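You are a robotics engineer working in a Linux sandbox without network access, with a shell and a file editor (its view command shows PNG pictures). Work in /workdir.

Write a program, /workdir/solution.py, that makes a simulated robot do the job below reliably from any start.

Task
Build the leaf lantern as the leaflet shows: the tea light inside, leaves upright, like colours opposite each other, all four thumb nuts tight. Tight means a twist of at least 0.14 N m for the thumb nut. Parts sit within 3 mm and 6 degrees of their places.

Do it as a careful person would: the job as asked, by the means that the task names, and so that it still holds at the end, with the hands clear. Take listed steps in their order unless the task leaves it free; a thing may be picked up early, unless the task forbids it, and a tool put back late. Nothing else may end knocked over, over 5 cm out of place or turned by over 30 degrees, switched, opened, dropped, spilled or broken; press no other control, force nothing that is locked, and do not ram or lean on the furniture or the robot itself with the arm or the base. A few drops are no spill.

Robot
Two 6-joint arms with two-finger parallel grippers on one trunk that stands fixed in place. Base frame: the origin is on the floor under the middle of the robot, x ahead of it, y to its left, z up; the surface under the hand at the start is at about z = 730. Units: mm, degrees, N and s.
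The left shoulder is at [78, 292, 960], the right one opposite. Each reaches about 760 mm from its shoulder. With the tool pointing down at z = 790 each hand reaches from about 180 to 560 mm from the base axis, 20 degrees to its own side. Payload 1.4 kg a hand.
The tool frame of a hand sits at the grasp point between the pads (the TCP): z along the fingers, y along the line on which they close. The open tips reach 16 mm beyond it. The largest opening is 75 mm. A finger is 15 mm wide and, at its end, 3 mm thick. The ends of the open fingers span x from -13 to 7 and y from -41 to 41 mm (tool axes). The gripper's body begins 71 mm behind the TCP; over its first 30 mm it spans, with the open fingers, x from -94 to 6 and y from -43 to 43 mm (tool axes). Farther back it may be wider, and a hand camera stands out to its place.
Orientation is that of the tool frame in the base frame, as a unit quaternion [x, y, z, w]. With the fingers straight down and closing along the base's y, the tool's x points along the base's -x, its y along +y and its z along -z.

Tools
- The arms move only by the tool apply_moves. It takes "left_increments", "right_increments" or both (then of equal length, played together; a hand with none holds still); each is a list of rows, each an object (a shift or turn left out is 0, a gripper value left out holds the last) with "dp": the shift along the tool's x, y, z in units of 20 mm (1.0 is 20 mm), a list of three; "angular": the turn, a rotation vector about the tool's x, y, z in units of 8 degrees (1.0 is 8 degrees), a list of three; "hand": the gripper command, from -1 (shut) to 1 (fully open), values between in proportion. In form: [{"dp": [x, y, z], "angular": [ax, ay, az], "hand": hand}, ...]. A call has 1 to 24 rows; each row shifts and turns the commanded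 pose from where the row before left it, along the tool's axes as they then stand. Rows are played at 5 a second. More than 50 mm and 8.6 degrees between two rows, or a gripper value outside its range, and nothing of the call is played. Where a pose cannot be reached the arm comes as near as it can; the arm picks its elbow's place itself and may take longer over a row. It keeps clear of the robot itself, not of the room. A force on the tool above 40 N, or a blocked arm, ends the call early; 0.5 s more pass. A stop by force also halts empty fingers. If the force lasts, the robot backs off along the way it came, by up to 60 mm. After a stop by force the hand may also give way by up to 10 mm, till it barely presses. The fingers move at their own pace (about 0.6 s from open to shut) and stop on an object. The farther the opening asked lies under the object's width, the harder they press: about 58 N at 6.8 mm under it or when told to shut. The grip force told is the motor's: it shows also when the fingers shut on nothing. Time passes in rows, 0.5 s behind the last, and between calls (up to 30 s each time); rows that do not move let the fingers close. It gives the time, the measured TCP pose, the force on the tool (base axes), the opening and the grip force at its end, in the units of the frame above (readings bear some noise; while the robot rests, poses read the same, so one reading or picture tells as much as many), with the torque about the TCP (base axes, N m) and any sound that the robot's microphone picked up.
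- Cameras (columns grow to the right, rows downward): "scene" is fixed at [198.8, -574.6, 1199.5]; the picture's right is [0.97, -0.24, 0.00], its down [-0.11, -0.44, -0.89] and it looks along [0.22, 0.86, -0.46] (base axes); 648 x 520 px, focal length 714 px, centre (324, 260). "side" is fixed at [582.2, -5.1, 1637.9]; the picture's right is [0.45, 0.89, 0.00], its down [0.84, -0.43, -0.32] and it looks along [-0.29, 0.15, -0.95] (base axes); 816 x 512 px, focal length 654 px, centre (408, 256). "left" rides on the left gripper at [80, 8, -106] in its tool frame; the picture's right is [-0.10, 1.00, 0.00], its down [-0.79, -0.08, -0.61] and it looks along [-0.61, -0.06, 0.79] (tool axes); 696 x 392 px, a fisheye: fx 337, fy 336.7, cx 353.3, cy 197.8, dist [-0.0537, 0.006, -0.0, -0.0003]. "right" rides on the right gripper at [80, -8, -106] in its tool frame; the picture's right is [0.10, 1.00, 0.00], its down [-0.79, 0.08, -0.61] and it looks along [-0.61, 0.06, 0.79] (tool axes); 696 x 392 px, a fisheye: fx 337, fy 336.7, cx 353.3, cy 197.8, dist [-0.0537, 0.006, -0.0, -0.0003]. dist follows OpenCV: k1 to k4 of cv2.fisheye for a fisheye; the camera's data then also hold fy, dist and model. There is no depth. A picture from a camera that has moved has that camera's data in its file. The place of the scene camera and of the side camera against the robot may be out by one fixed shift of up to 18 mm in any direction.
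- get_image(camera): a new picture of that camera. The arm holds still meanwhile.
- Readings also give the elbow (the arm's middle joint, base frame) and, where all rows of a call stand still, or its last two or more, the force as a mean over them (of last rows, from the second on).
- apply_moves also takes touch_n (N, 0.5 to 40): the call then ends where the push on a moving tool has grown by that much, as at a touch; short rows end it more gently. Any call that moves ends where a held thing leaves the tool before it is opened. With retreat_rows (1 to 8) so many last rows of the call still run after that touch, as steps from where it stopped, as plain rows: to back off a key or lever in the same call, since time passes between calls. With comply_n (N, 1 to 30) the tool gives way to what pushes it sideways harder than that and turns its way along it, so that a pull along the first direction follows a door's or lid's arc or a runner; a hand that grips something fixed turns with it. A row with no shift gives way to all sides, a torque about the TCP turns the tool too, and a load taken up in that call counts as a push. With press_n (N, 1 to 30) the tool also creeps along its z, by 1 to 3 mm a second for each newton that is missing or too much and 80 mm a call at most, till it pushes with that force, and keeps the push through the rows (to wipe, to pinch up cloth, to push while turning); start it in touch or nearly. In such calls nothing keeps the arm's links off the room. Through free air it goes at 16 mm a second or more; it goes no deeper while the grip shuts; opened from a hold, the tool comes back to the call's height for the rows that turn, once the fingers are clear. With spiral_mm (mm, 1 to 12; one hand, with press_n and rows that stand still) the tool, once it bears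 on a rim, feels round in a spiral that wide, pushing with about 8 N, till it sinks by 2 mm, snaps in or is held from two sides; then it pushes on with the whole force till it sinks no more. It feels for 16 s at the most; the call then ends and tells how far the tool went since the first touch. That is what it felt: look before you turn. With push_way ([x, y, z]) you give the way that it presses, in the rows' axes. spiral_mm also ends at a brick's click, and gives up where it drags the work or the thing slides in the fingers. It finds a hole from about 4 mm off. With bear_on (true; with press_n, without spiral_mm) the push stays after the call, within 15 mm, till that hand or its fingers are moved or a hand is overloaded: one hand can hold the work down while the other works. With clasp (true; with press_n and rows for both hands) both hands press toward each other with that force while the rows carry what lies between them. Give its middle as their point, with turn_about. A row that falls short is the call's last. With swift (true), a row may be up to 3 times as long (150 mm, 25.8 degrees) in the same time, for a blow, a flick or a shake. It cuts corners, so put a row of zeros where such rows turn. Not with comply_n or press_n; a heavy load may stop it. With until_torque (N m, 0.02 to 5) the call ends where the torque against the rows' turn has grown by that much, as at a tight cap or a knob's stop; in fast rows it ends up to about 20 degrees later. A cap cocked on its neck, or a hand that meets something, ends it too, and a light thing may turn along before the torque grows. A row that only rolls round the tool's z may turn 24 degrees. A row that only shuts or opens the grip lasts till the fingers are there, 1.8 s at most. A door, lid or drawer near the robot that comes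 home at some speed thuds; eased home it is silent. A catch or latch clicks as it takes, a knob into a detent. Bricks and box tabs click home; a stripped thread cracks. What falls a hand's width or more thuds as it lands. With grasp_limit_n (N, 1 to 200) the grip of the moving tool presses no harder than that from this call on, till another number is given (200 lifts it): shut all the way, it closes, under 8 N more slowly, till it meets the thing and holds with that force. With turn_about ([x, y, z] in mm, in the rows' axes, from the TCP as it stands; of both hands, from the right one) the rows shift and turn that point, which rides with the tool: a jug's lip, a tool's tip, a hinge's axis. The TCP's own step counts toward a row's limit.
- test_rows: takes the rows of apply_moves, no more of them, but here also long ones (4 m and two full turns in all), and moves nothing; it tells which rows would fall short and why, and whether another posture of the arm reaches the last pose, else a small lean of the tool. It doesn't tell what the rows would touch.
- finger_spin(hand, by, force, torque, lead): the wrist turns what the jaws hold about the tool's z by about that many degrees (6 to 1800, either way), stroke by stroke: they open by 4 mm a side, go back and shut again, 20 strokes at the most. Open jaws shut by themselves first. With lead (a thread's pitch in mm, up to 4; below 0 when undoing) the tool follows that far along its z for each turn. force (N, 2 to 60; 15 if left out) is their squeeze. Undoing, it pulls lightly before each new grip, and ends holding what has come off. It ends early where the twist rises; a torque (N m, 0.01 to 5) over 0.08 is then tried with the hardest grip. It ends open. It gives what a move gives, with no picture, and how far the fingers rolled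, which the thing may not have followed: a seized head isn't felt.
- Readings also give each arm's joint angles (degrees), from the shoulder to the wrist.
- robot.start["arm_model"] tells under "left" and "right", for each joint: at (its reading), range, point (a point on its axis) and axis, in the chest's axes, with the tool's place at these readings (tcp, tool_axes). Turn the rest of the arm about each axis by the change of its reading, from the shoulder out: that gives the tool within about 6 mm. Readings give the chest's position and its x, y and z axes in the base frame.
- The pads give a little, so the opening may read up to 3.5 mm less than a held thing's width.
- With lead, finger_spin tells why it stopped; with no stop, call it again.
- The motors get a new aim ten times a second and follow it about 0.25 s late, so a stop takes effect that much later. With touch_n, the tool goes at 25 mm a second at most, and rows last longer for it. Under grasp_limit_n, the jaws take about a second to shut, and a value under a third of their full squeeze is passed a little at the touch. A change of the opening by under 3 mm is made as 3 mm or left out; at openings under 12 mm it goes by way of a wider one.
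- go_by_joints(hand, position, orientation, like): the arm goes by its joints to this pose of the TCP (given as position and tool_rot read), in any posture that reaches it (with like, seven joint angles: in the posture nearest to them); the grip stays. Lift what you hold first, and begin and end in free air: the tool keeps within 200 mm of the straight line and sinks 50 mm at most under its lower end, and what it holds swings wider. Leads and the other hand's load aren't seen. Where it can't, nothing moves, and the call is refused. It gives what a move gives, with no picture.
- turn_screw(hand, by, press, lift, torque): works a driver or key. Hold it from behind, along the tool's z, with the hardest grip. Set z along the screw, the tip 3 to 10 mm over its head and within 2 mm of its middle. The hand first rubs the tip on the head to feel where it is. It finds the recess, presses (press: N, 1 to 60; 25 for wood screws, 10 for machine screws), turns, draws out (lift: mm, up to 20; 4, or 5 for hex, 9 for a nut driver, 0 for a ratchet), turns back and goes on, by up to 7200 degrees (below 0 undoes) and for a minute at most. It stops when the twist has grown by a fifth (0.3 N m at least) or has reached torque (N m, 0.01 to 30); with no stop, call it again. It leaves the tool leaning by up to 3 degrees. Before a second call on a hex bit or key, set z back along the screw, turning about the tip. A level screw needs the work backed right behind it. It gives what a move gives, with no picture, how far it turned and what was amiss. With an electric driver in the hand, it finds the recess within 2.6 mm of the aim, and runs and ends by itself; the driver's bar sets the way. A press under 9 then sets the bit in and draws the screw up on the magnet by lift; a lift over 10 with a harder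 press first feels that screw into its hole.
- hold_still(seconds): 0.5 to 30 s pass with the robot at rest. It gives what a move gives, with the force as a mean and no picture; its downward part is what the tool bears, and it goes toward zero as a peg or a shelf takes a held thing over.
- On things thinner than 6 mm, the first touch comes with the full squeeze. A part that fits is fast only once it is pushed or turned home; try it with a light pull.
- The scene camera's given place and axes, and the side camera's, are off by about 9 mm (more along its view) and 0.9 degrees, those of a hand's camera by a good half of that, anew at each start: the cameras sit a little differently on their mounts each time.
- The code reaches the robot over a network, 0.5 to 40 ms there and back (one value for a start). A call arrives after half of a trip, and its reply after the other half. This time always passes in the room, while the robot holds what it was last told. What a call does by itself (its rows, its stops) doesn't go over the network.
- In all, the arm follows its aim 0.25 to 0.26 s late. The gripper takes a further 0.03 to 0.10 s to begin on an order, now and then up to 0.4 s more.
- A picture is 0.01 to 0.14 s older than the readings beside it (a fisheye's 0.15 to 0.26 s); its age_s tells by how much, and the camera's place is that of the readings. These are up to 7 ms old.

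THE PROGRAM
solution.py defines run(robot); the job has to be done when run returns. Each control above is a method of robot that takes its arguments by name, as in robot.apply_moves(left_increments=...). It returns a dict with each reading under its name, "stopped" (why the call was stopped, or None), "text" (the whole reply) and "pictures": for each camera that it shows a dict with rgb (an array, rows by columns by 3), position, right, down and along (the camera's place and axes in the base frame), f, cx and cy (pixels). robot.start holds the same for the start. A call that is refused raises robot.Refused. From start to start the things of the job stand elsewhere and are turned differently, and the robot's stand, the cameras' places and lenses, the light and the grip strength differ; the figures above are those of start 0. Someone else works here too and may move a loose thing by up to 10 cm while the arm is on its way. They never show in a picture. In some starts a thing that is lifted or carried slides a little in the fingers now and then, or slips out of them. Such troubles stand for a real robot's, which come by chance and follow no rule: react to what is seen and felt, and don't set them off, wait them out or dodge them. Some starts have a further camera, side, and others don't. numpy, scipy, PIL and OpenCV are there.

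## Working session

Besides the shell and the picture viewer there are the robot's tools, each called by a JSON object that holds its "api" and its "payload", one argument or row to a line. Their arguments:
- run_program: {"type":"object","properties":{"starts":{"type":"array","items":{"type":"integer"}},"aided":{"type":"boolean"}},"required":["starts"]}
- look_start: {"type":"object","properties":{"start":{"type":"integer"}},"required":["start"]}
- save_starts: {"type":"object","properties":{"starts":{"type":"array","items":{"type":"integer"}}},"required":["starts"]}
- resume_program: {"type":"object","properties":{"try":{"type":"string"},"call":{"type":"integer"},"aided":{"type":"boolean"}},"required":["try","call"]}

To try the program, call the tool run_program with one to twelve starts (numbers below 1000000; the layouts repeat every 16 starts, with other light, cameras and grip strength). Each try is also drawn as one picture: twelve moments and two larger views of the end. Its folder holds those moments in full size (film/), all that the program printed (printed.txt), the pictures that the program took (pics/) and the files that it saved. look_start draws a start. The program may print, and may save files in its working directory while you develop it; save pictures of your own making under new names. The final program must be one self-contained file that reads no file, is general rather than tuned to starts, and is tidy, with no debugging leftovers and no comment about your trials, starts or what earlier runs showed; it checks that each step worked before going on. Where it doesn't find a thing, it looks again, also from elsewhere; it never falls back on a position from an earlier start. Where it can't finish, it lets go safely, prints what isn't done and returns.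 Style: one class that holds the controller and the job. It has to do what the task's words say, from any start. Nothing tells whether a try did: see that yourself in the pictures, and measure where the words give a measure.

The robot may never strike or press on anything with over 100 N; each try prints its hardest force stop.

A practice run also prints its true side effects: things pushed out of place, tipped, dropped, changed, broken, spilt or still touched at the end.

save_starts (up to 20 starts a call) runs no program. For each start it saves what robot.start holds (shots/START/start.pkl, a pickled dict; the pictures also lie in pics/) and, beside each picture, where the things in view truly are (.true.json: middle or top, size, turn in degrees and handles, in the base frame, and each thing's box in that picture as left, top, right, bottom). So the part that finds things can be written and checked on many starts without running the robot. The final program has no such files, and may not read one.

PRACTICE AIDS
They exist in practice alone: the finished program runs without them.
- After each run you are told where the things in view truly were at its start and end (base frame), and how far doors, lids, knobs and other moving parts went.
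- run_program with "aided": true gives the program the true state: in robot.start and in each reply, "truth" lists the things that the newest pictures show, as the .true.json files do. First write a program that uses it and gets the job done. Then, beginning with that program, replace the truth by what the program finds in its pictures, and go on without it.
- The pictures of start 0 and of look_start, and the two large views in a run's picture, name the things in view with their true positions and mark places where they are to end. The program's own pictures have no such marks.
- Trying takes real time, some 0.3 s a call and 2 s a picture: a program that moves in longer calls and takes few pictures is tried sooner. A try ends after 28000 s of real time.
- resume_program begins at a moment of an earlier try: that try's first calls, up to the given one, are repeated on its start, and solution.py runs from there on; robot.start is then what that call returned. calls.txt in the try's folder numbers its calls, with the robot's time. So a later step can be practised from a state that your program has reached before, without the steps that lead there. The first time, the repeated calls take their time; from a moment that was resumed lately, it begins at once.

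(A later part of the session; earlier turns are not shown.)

View /workdir/v/a.png

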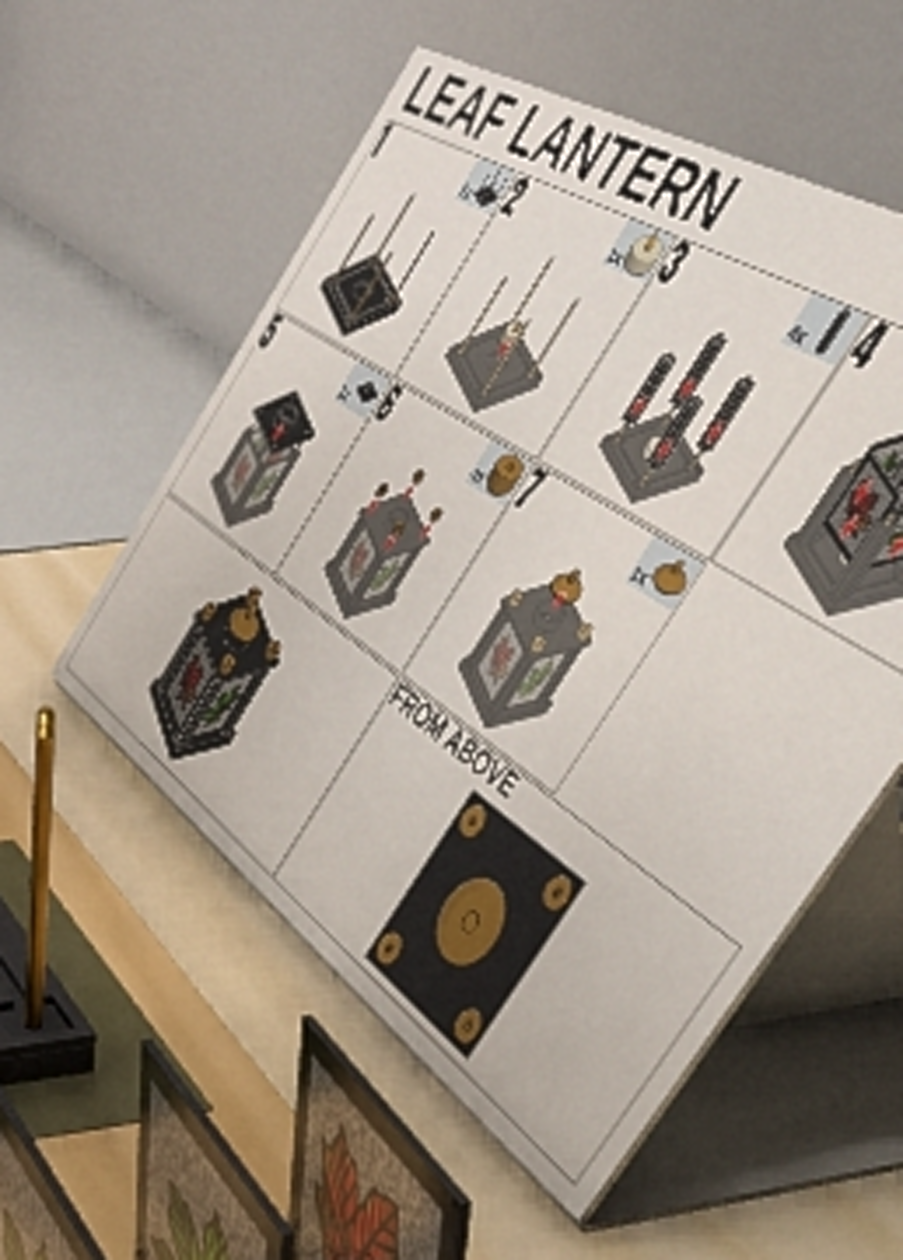

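View /workdir/v/b.png

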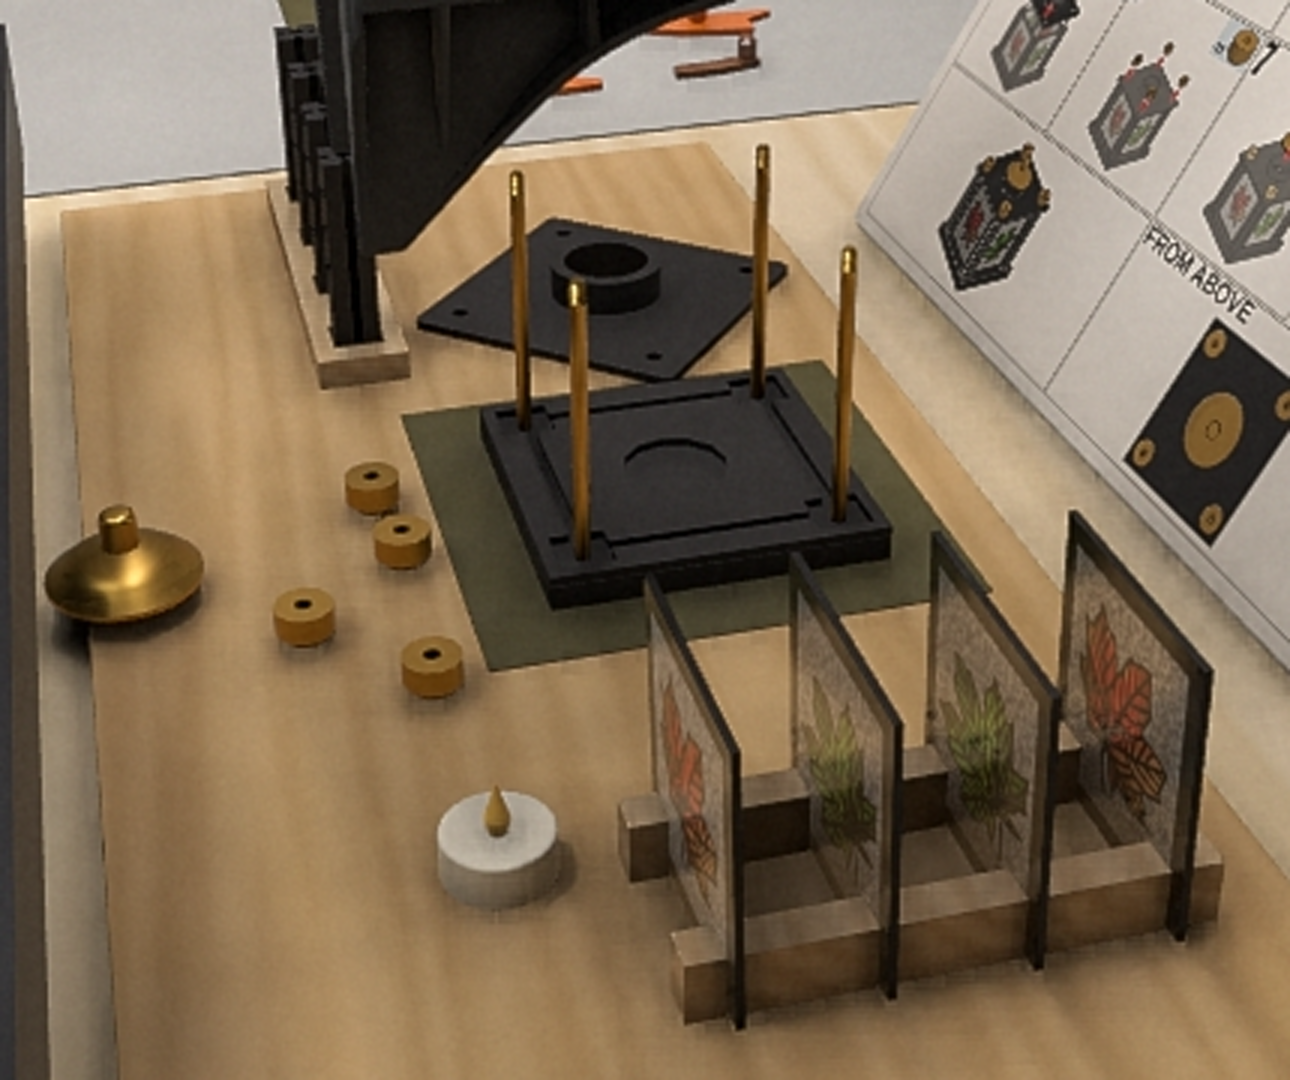

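View /workdir/v/scene0.png

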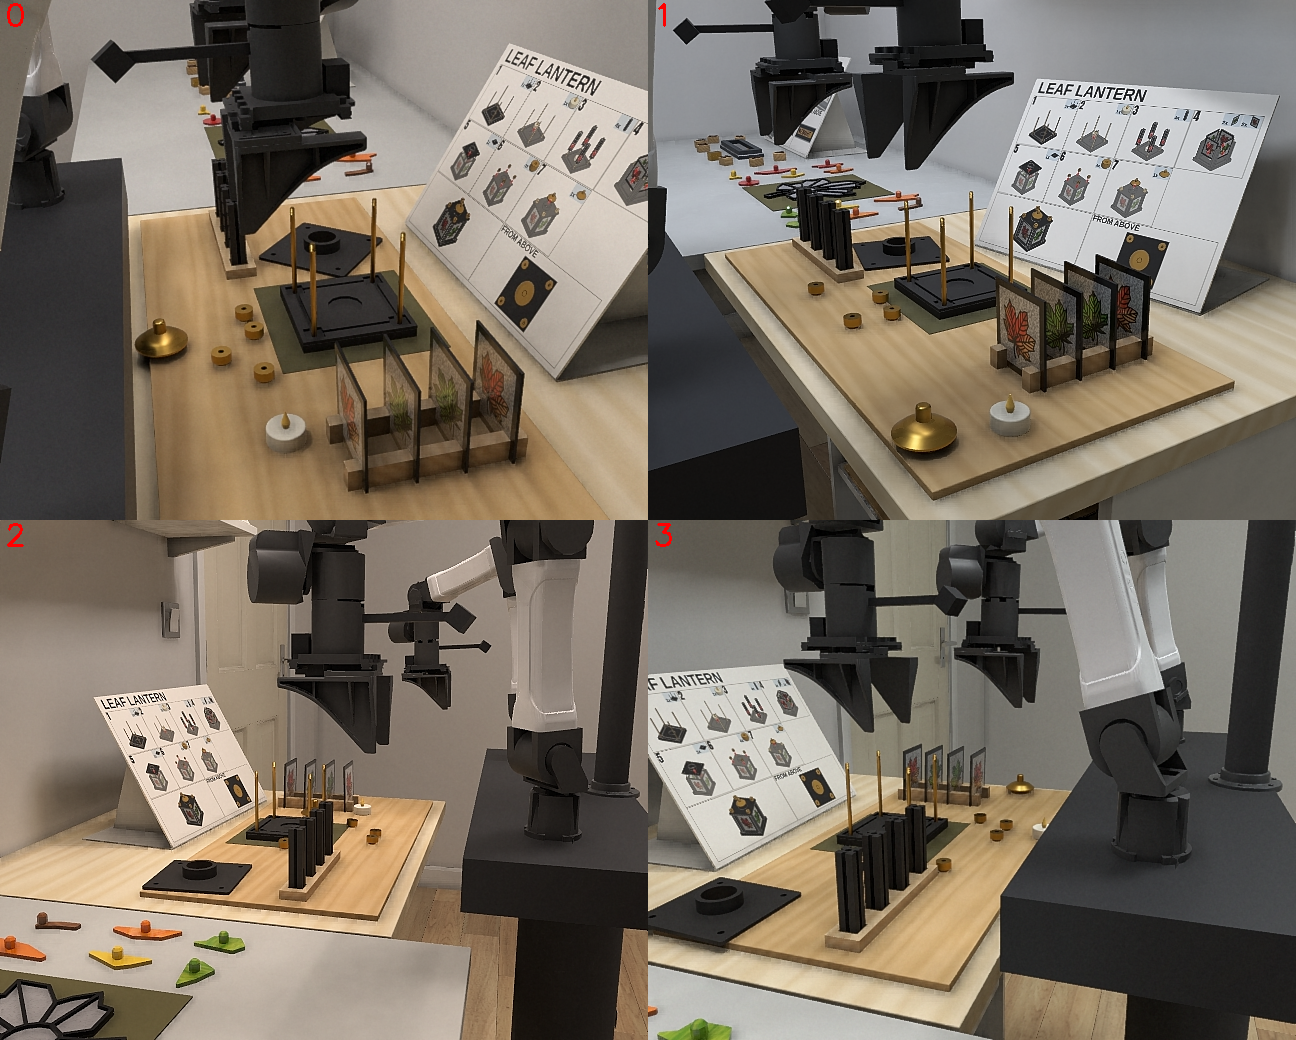

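View /workdir/v/side0.png

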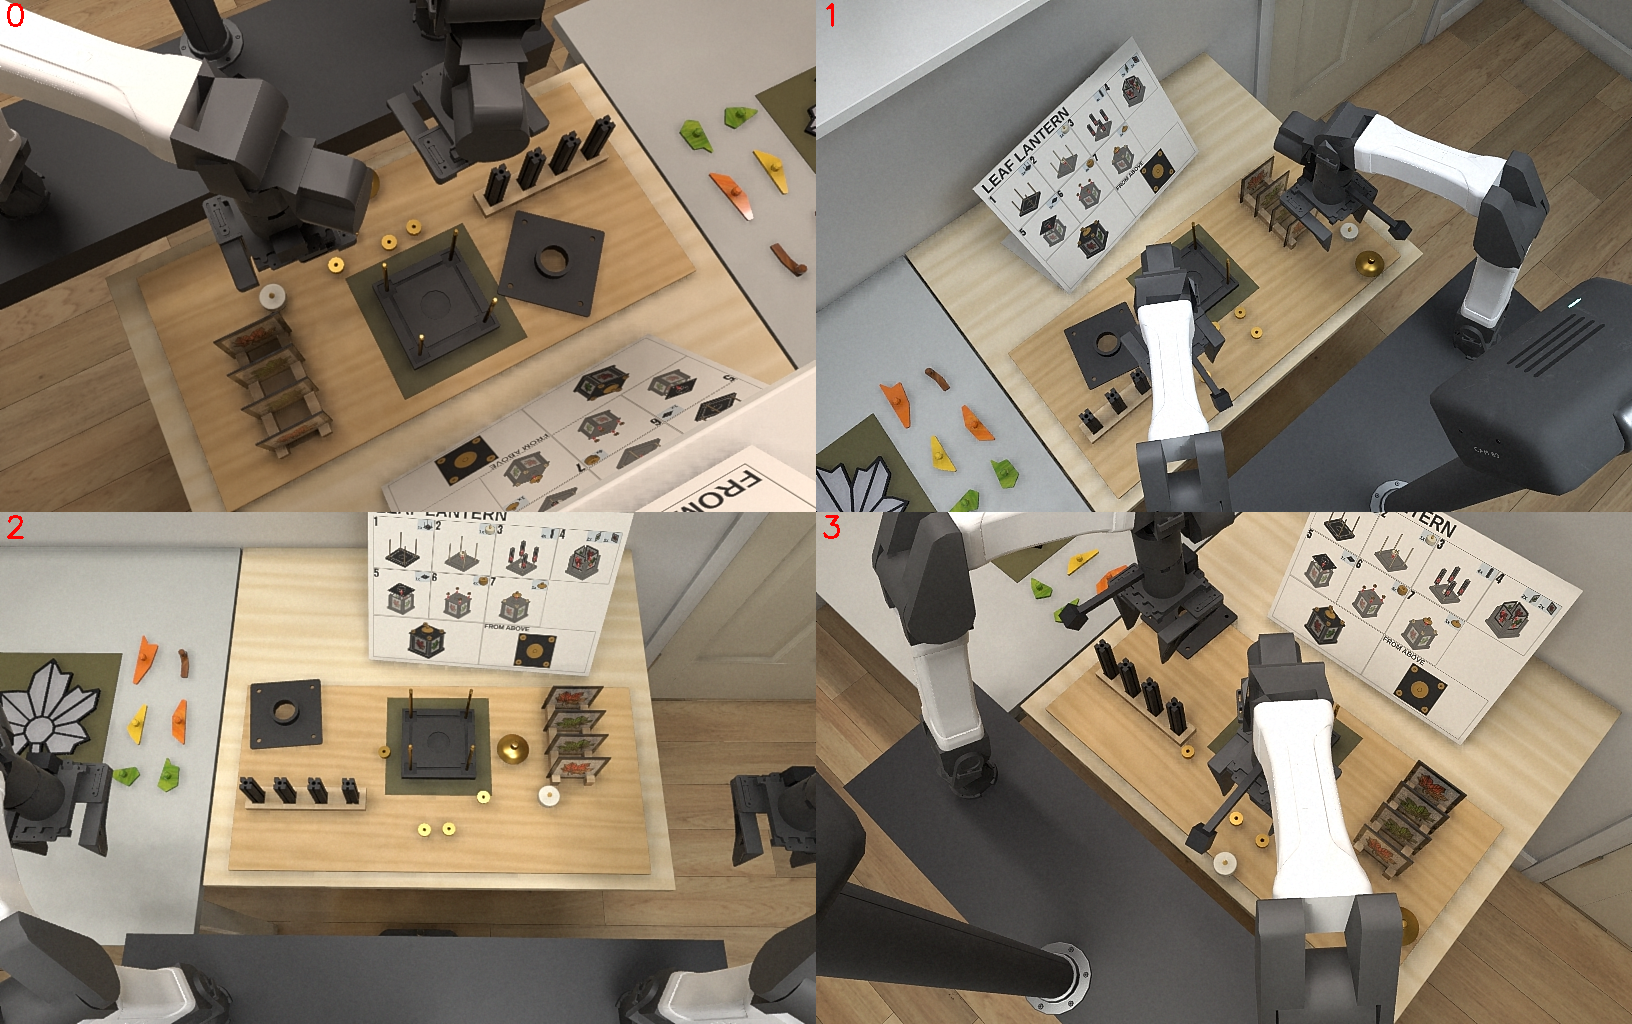

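View /workdir/v/side1.png

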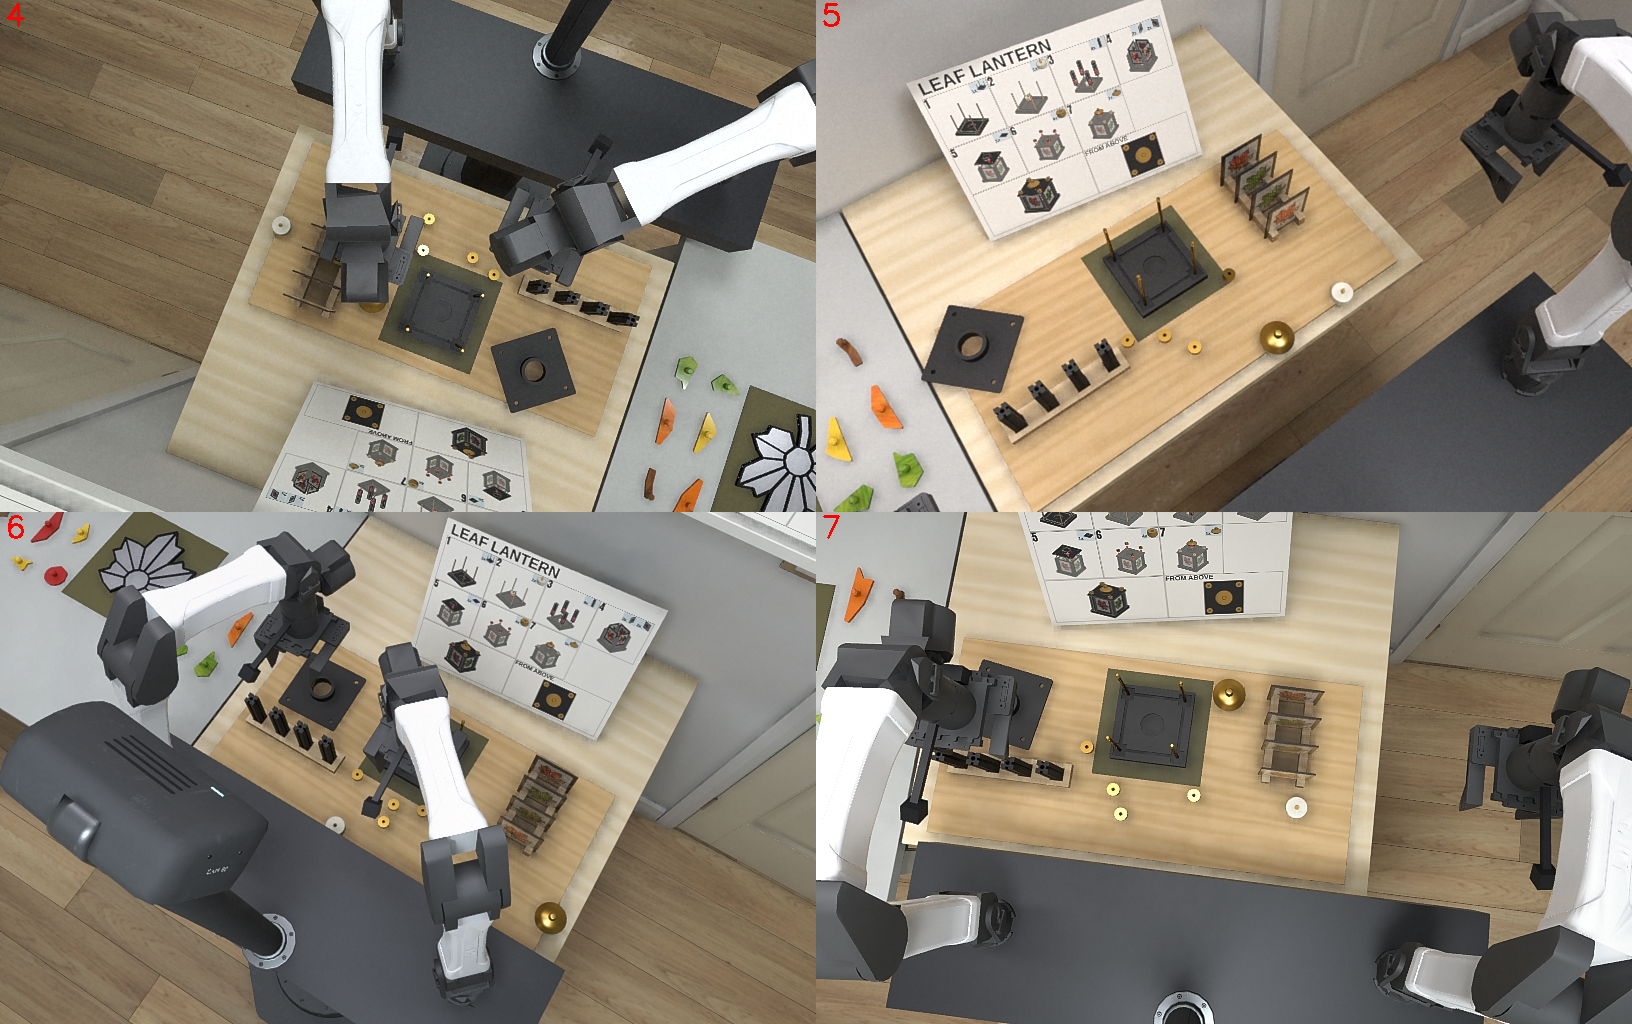

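View /workdir/v/side2.png

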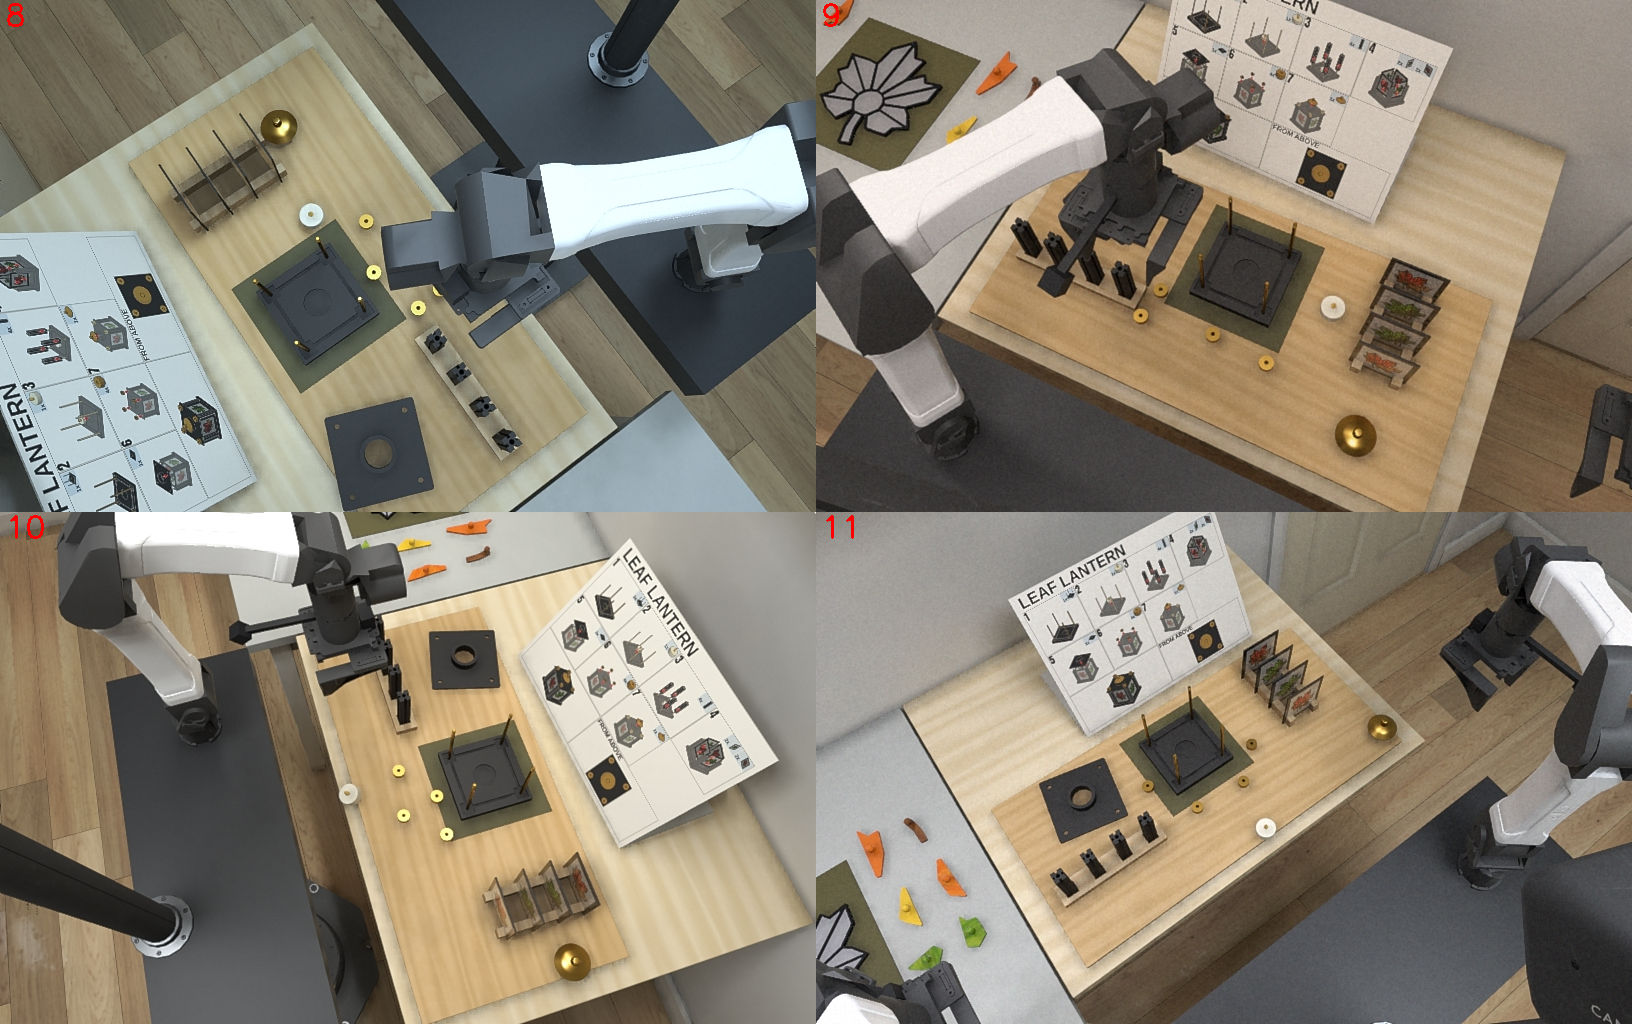

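View /workdir/v/side3.png

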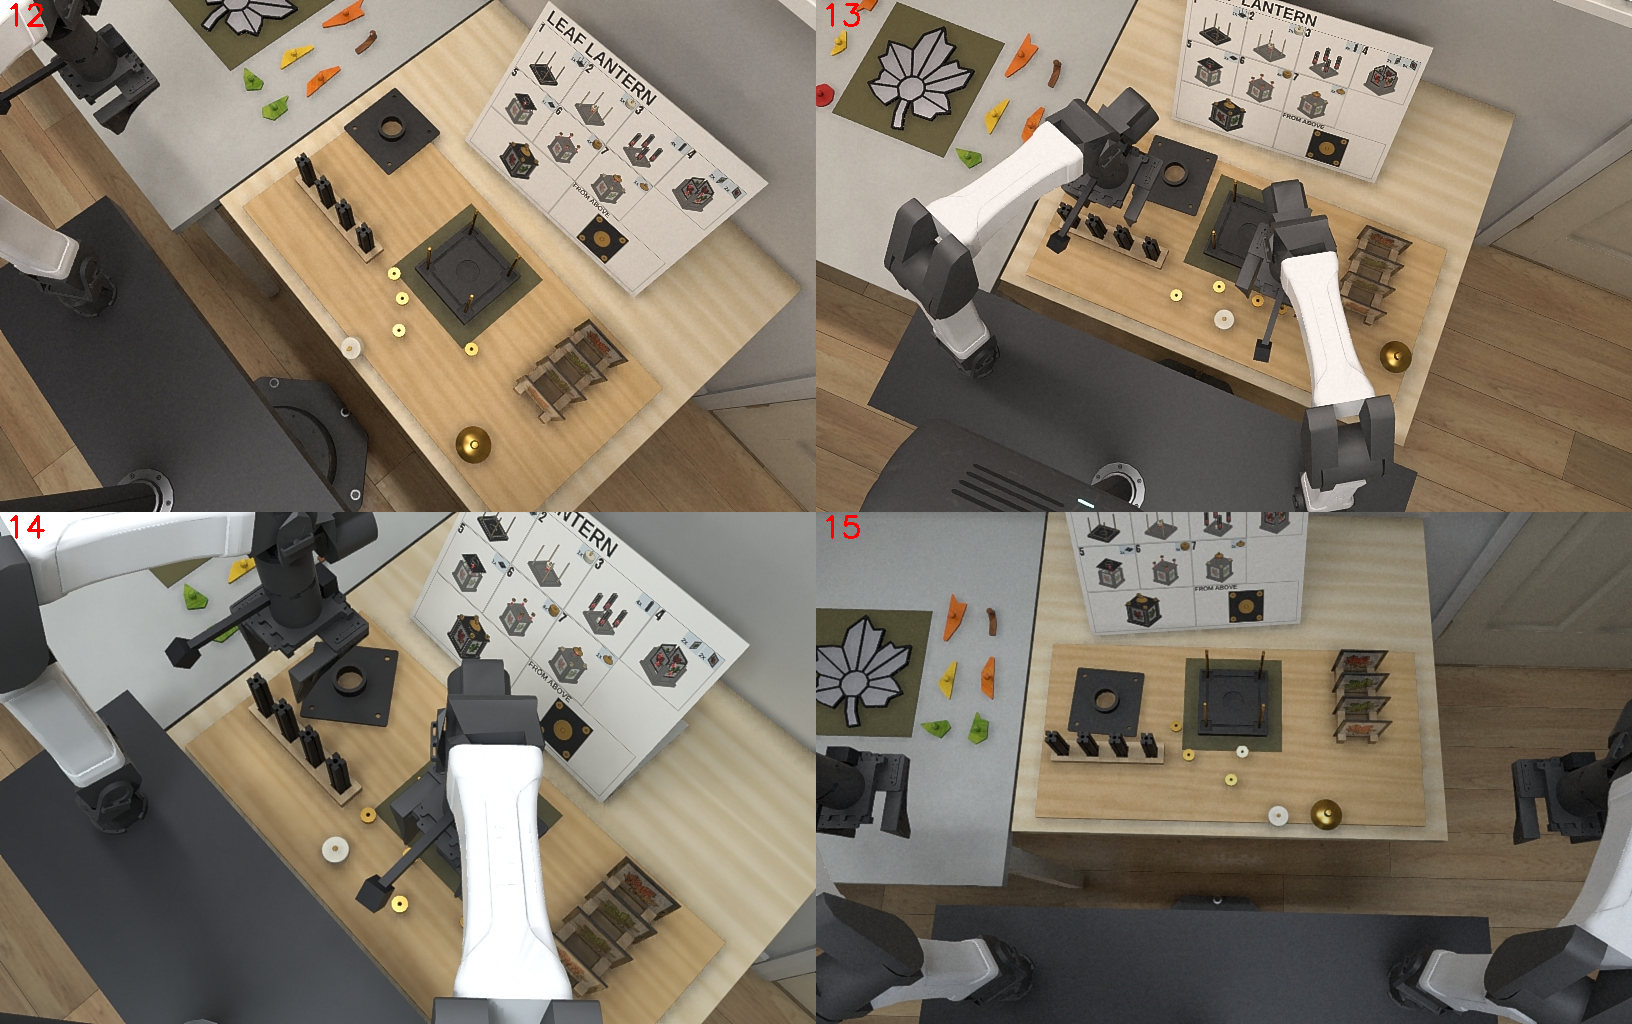

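View /workdir/v/scene2.png

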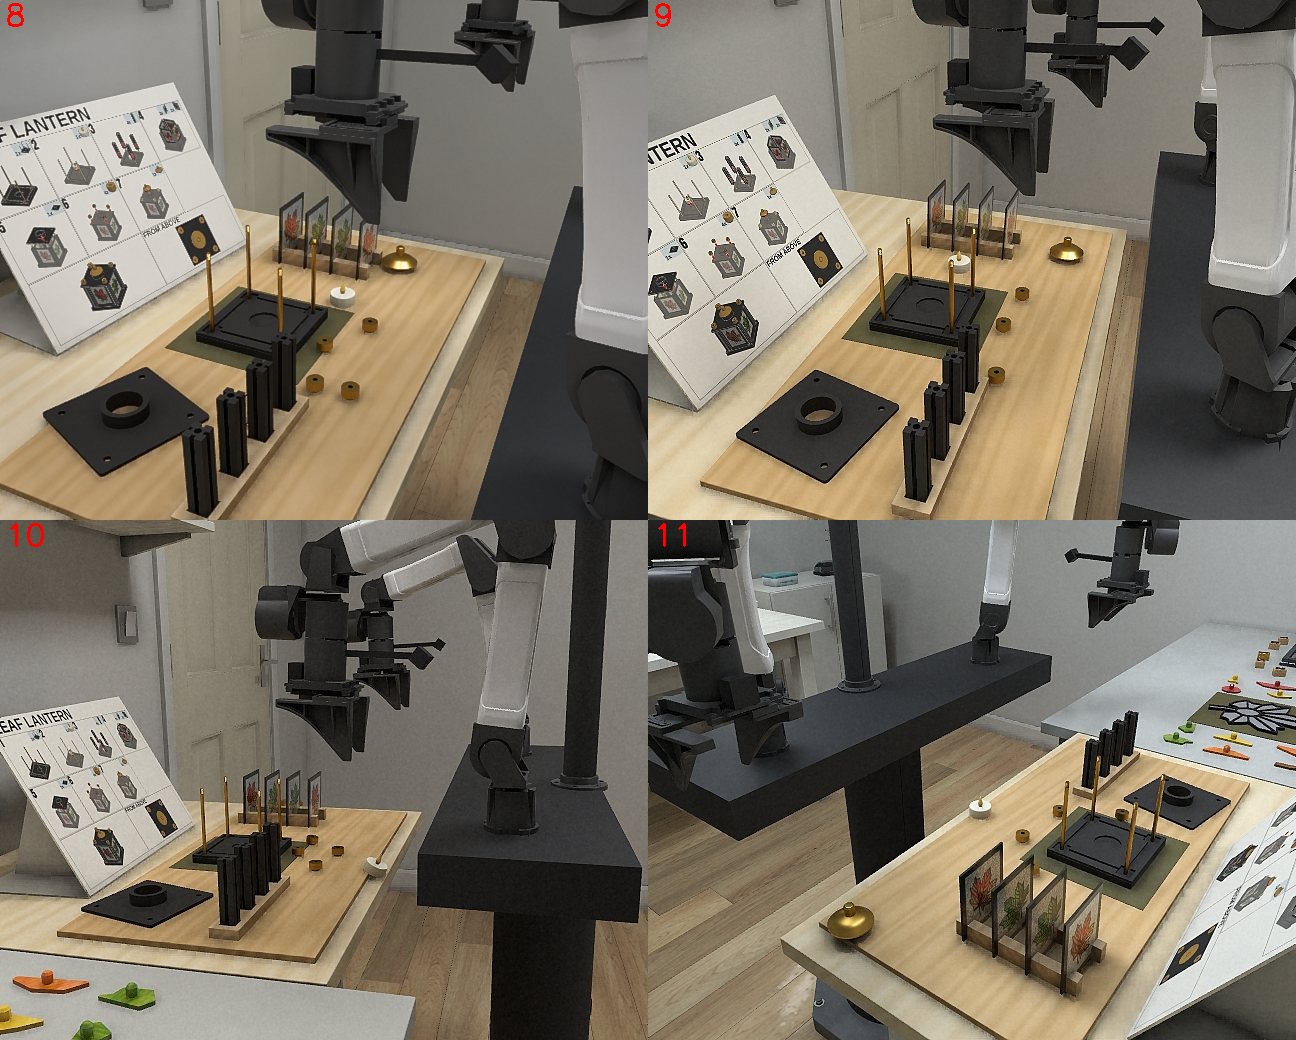

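```bash
cd /workdir; cat > solution.py <<'EOF'
import numpy as np, time, os, pickle, sys
from scipy.spatial.transform import Rotation as Rot
def run(robot):
    print(os.getcwd(), os.listdir('.'), os.cpu_count())
    print([a for a in dir(robot) if not a.startswith('_')])
    print(robot.start.keys())
    print(robot.start.get('truth'))
    def show(tag, r):
        print('##', tag, 'pics', list(r.get('pictures', {}) or {}), 'stopped', r['stopped'], 'keys', [k for k in r if k not in robot.start])
        print(r['text'])
    t=time.time()
    r = robot.apply_moves(right_increments=[{"dp": [0, 0, -1]}]*2); show('up', r); print(time.time()-t)
    r = robot.apply_moves(right_increments=[{"dp": [0, 0, 0]}]*2); show('zero', r); print(time.time()-t)
    r = robot.hold_still(seconds=1); show('hold', r); print(time.time()-t)
    r = robot.get_image(camera='right'); show('img', r); print(time.time()-t)
    for i in range(6):
        r = robot.apply_moves(right_increments=[{"dp": [0, 0.05, 0]}]); print(r['clock'], r['right_position'], r['right_force'], r['right_joint angles'])
    for i in range(6):
        r = robot.apply_moves(right_increments=[{"dp": [0, -0.05, 0]}]); print(r['clock'], r['right_position'], r['right_force'], r['right_joint angles'])
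    for i in range(6):
        r = robot.apply_moves(right_increments=[{"dp": [0.05, 0, 0]}]); print(r['clock'], r['right_position'], r['right_force'], r['right_joint angles'])
    for i in range(6):
        r = robot.apply_moves(right_increments=[{"dp": [-0.05, 0, 0]}]); print(r['clock'], r['right_position'], r['right_force'], r['right_joint angles'])
    for i in range(4):
        r = robot.apply_moves(right_increments=[{"dp": [0, 0, 0]}]); print(r['clock'], r['right_position'], r['right_force'], r['right_joint angles'])
    print(time.time()-t)
    r = robot.test_rows(right_increments=[{"dp": [-10, 0, 0]},{"dp": [-10, 0, 0]},{"dp": [-10, 0, 0]}]); show('test', r)
    r = robot.apply_moves(right_increments=[{"hand": -1}], left_increments=[{"hand": -1}]); show('shut', r)
    r = robot.get_image(camera='right'); print(r.get('truth'))
    r = robot.get_image(camera='left')
    r = robot.finger_spin(hand='right', by=200); show('spin', r)
    r = robot.go_by_joints(hand='right', position=[350,-150,980], orientation=[0,1,0,0]); show('joints', r)
    print(time.time()-t)
    open('test.txt','w').write('hi')
EOF
```

```text
(no output)
```

{"api": "run_program", "payload": {
  "starts": [0],
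  "aided": true
}}

```text
start 0: the program ran to its end; ended at 29 s after 38 calls; force stops 0; side effects: none; picture: runs/002_start0/film.png
truly, at the start (base frame, mm): battery tea light middle [293.0, -74.0, 755.0], turned 100.0 degrees; grooved post middle [300.0, 437.0, 789.0], turned -90.0 degrees; lantern pane middle [343.0, -113.0, 788.0], turned -90.0 degrees; grooved post middle [300.0, 382.0, 789.0], turned -90.0 degrees; lantern pane middle [433.0, -113.0, 788.0], turned -90.0 degrees; grooved post middle [300.0, 327.0, 789.0], turned -90.0 degrees; lantern pane middle [478.0, -113.0, 788.0], turned -90.0 degrees; grooved post middle [300.0, 272.0, 789.0], turned -90.0 degrees; lantern pane middle [388.0, -113.0, 788.0], turned -90.0 degrees; lantern roof middle [422.0, 301.0, 750.0], turned 138.0 degrees; lantern dome middle [190.0, 109.0, 757.0], turned 77.0 degrees; thumb nut middle [251.0, 66.0, 746.0], turned -65.0 degrees; thumb nut middle [290.0, 24.0, 746.0], turned 5.0 degrees; thumb nut middle [288.0, 148.0, 746.0], turned 158.0 degrees; thumb nut middle [293.0, 106.0, 746.0], turned -101.0 degrees; lantern work board middle [350.0, 122.0, 745.0], turned -90.0 degrees
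truly, at the end (base frame, mm): battery tea light middle [293.0, -74.0, 755.0], turned 100.0 degrees; grooved post middle [300.0, 437.0, 789.0], turned -90.0 degrees; lantern pane middle [343.0, -113.0, 788.0], turned -90.0 degrees; grooved post middle [300.0, 382.0, 789.0], turned -90.0 degrees; lantern pane middle [433.0, -113.0, 788.0], turned -90.0 degrees; grooved post middle [300.0, 327.0, 789.0], turned -90.0 degrees; lantern pane middle [478.0, -113.0, 788.0], turned -90.0 degrees; grooved post middle [300.0, 272.0, 789.0], turned -90.0 degrees; lantern pane middle [388.0, -113.0, 788.0], turned -90.0 degrees; lantern roof middle [422.0, 301.0, 750.0], turned 138.0 degrees; lantern dome middle [190.0, 109.0, 757.0], turned 77.0 degrees; thumb nut middle [251.0, 66.0, 746.0], turned -65.0 degrees; thumb nut middle [290.0, 24.0, 746.0], turned 5.0 degrees; thumb nut middle [288.0, 148.0, 746.0], turned 158.0 degrees; thumb nut middle [293.0, 106.0, 746.0], turned -101.0 degrees; lantern work board middle [350.0, 122.0, 745.0], turned -90.0 degrees
, 'size': [58.0, 58.0, 37.0], 'yaw': 77.0, 'tilt': 0, 'foot_top_z': [739.0, 776.0]}, {'name': 'thumb nut', 'centre': [251.0, 66.0, 746.0], 'size': [22.0, 22.0, 14.0], 'yaw': -65.0, 'tilt': 0, 'foot_top_z': [739.0, 753.0]}, {'name': 'thumb nut', 'centre': [290.0, 24.0, 746.0], 'size': [22.0, 22.0, 14.0], 'yaw': 5.0, 'tilt': 0, 'foot_top_z': [739.0, 753.0]}, {'name': 'thumb nut', 'centre': [288.0, 148.0, 746.0], 'size': [22.0, 22.0, 14.0], 'yaw': 158.0, 'tilt': 0, 'foot_top_z': [739.0, 753.0]}, {'name': 'thumb nut', 'centre': [293.0, 106.0, 746.0], 'size': [22.0, 22.0, 14.0], 'yaw': -101.0, 'tilt': 0, 'foot_top_z': [739.0, 753.0]}, {'name': 'lantern work board', 'centre': [350.0, 122.0, 745.0], 'size': [720.0, 350.0, 31.0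], 'yaw': -90.0, 'tilt': 0, 'foot_top_z': [730.0, 761.0]}]
## spin pics [] stopped the jaws are shut, and hold nothing keys ['left_mean force', 'right_mean force', 'fingers rolled', 'strokes']
clock: 27.7
left_position: [275.8, 186.3, 1016.1]
left_tool_rot: [0.001, 1.0, -0.004, -0.002]
left_force: [-0.8, -0.2, 0.4]
left_mean force: [-0.35, 0.12, -0.15]
left_torque: [0.02, 0.03, -0.01]
left_grip_width: 0.0
left_grasp_force: 39.6
left_joint angles: [23.3, 3.0, 0.0, 93.4, 83.7, 89.5, 23.2]
left_elbow: [90.9, 287.2, 1224.0]
right_position: [272.1, -19.0, 1001.6]
right_tool_rot: [0.0, 1.0, 0.0, 0.001]
right_force: [-0.8, 0.0, -0.2]
right_mean force: [0.41, 0.63, 0.25]
right_torque: [0.02, 0.01, -0.02]
right_grip_width: 0.0
right_grasp_force: 41.0
right_joint angles: [47.7, 24.9, 0.0, 69.1, 85.9, 90.1, 47.7]
right_elbow: [148.1, -203.1, 1199.2]
chest position: [0.1, -0.0, 959.9]
chest axes: [[1.0, 0.0, 0.0], [0.0, 1.0, 0.0], [0.0, 0.0, 1.0]]
fingers rolled: 0.0
strokes: 0
stopped: the jaws are shut, and hold nothing
## joints pics [] stopped None keys []
clock: 28.8
left_position: [275.8, 186.1, 1016.1]
left_tool_rot: [0.002, 1.0, -0.004, -0.002]
left_force: [-0.2, 0.2, -0.6]
left_torque: [0.0, -0.05, 0.03]
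left_grip_width: 0.0
left_grasp_force: 39.6
left_joint angles: [23.4, 3.0, 0.0, 93.4, 83.7, 89.5, 23.2]
left_elbow: [90.9, 287.2, 1224.0]
right_position: [350.5, -150.0, 979.6]
right_tool_rot: [0.002, 1.0, -0.001, 0.003]
right_force: [-1.9, 0.0, -0.1]
right_torque: [0.01, -0.03, -0.05]
right_grip_width: 0.0
right_grasp_force: 40.7
right_joint angles: [24.2, 20.8, 0.0, 80.0, 79.0, 90.2, 24.4]
right_elbow: [164.0, -252.9, 1206.9]
chest position: [0.1, -0.0, 959.9]
chest axes: [[1.0, 0.0, 0.0], [0.0, 1.0, 0.0], [0.0, 0.0, 1.0]]
18.100693464279175
```

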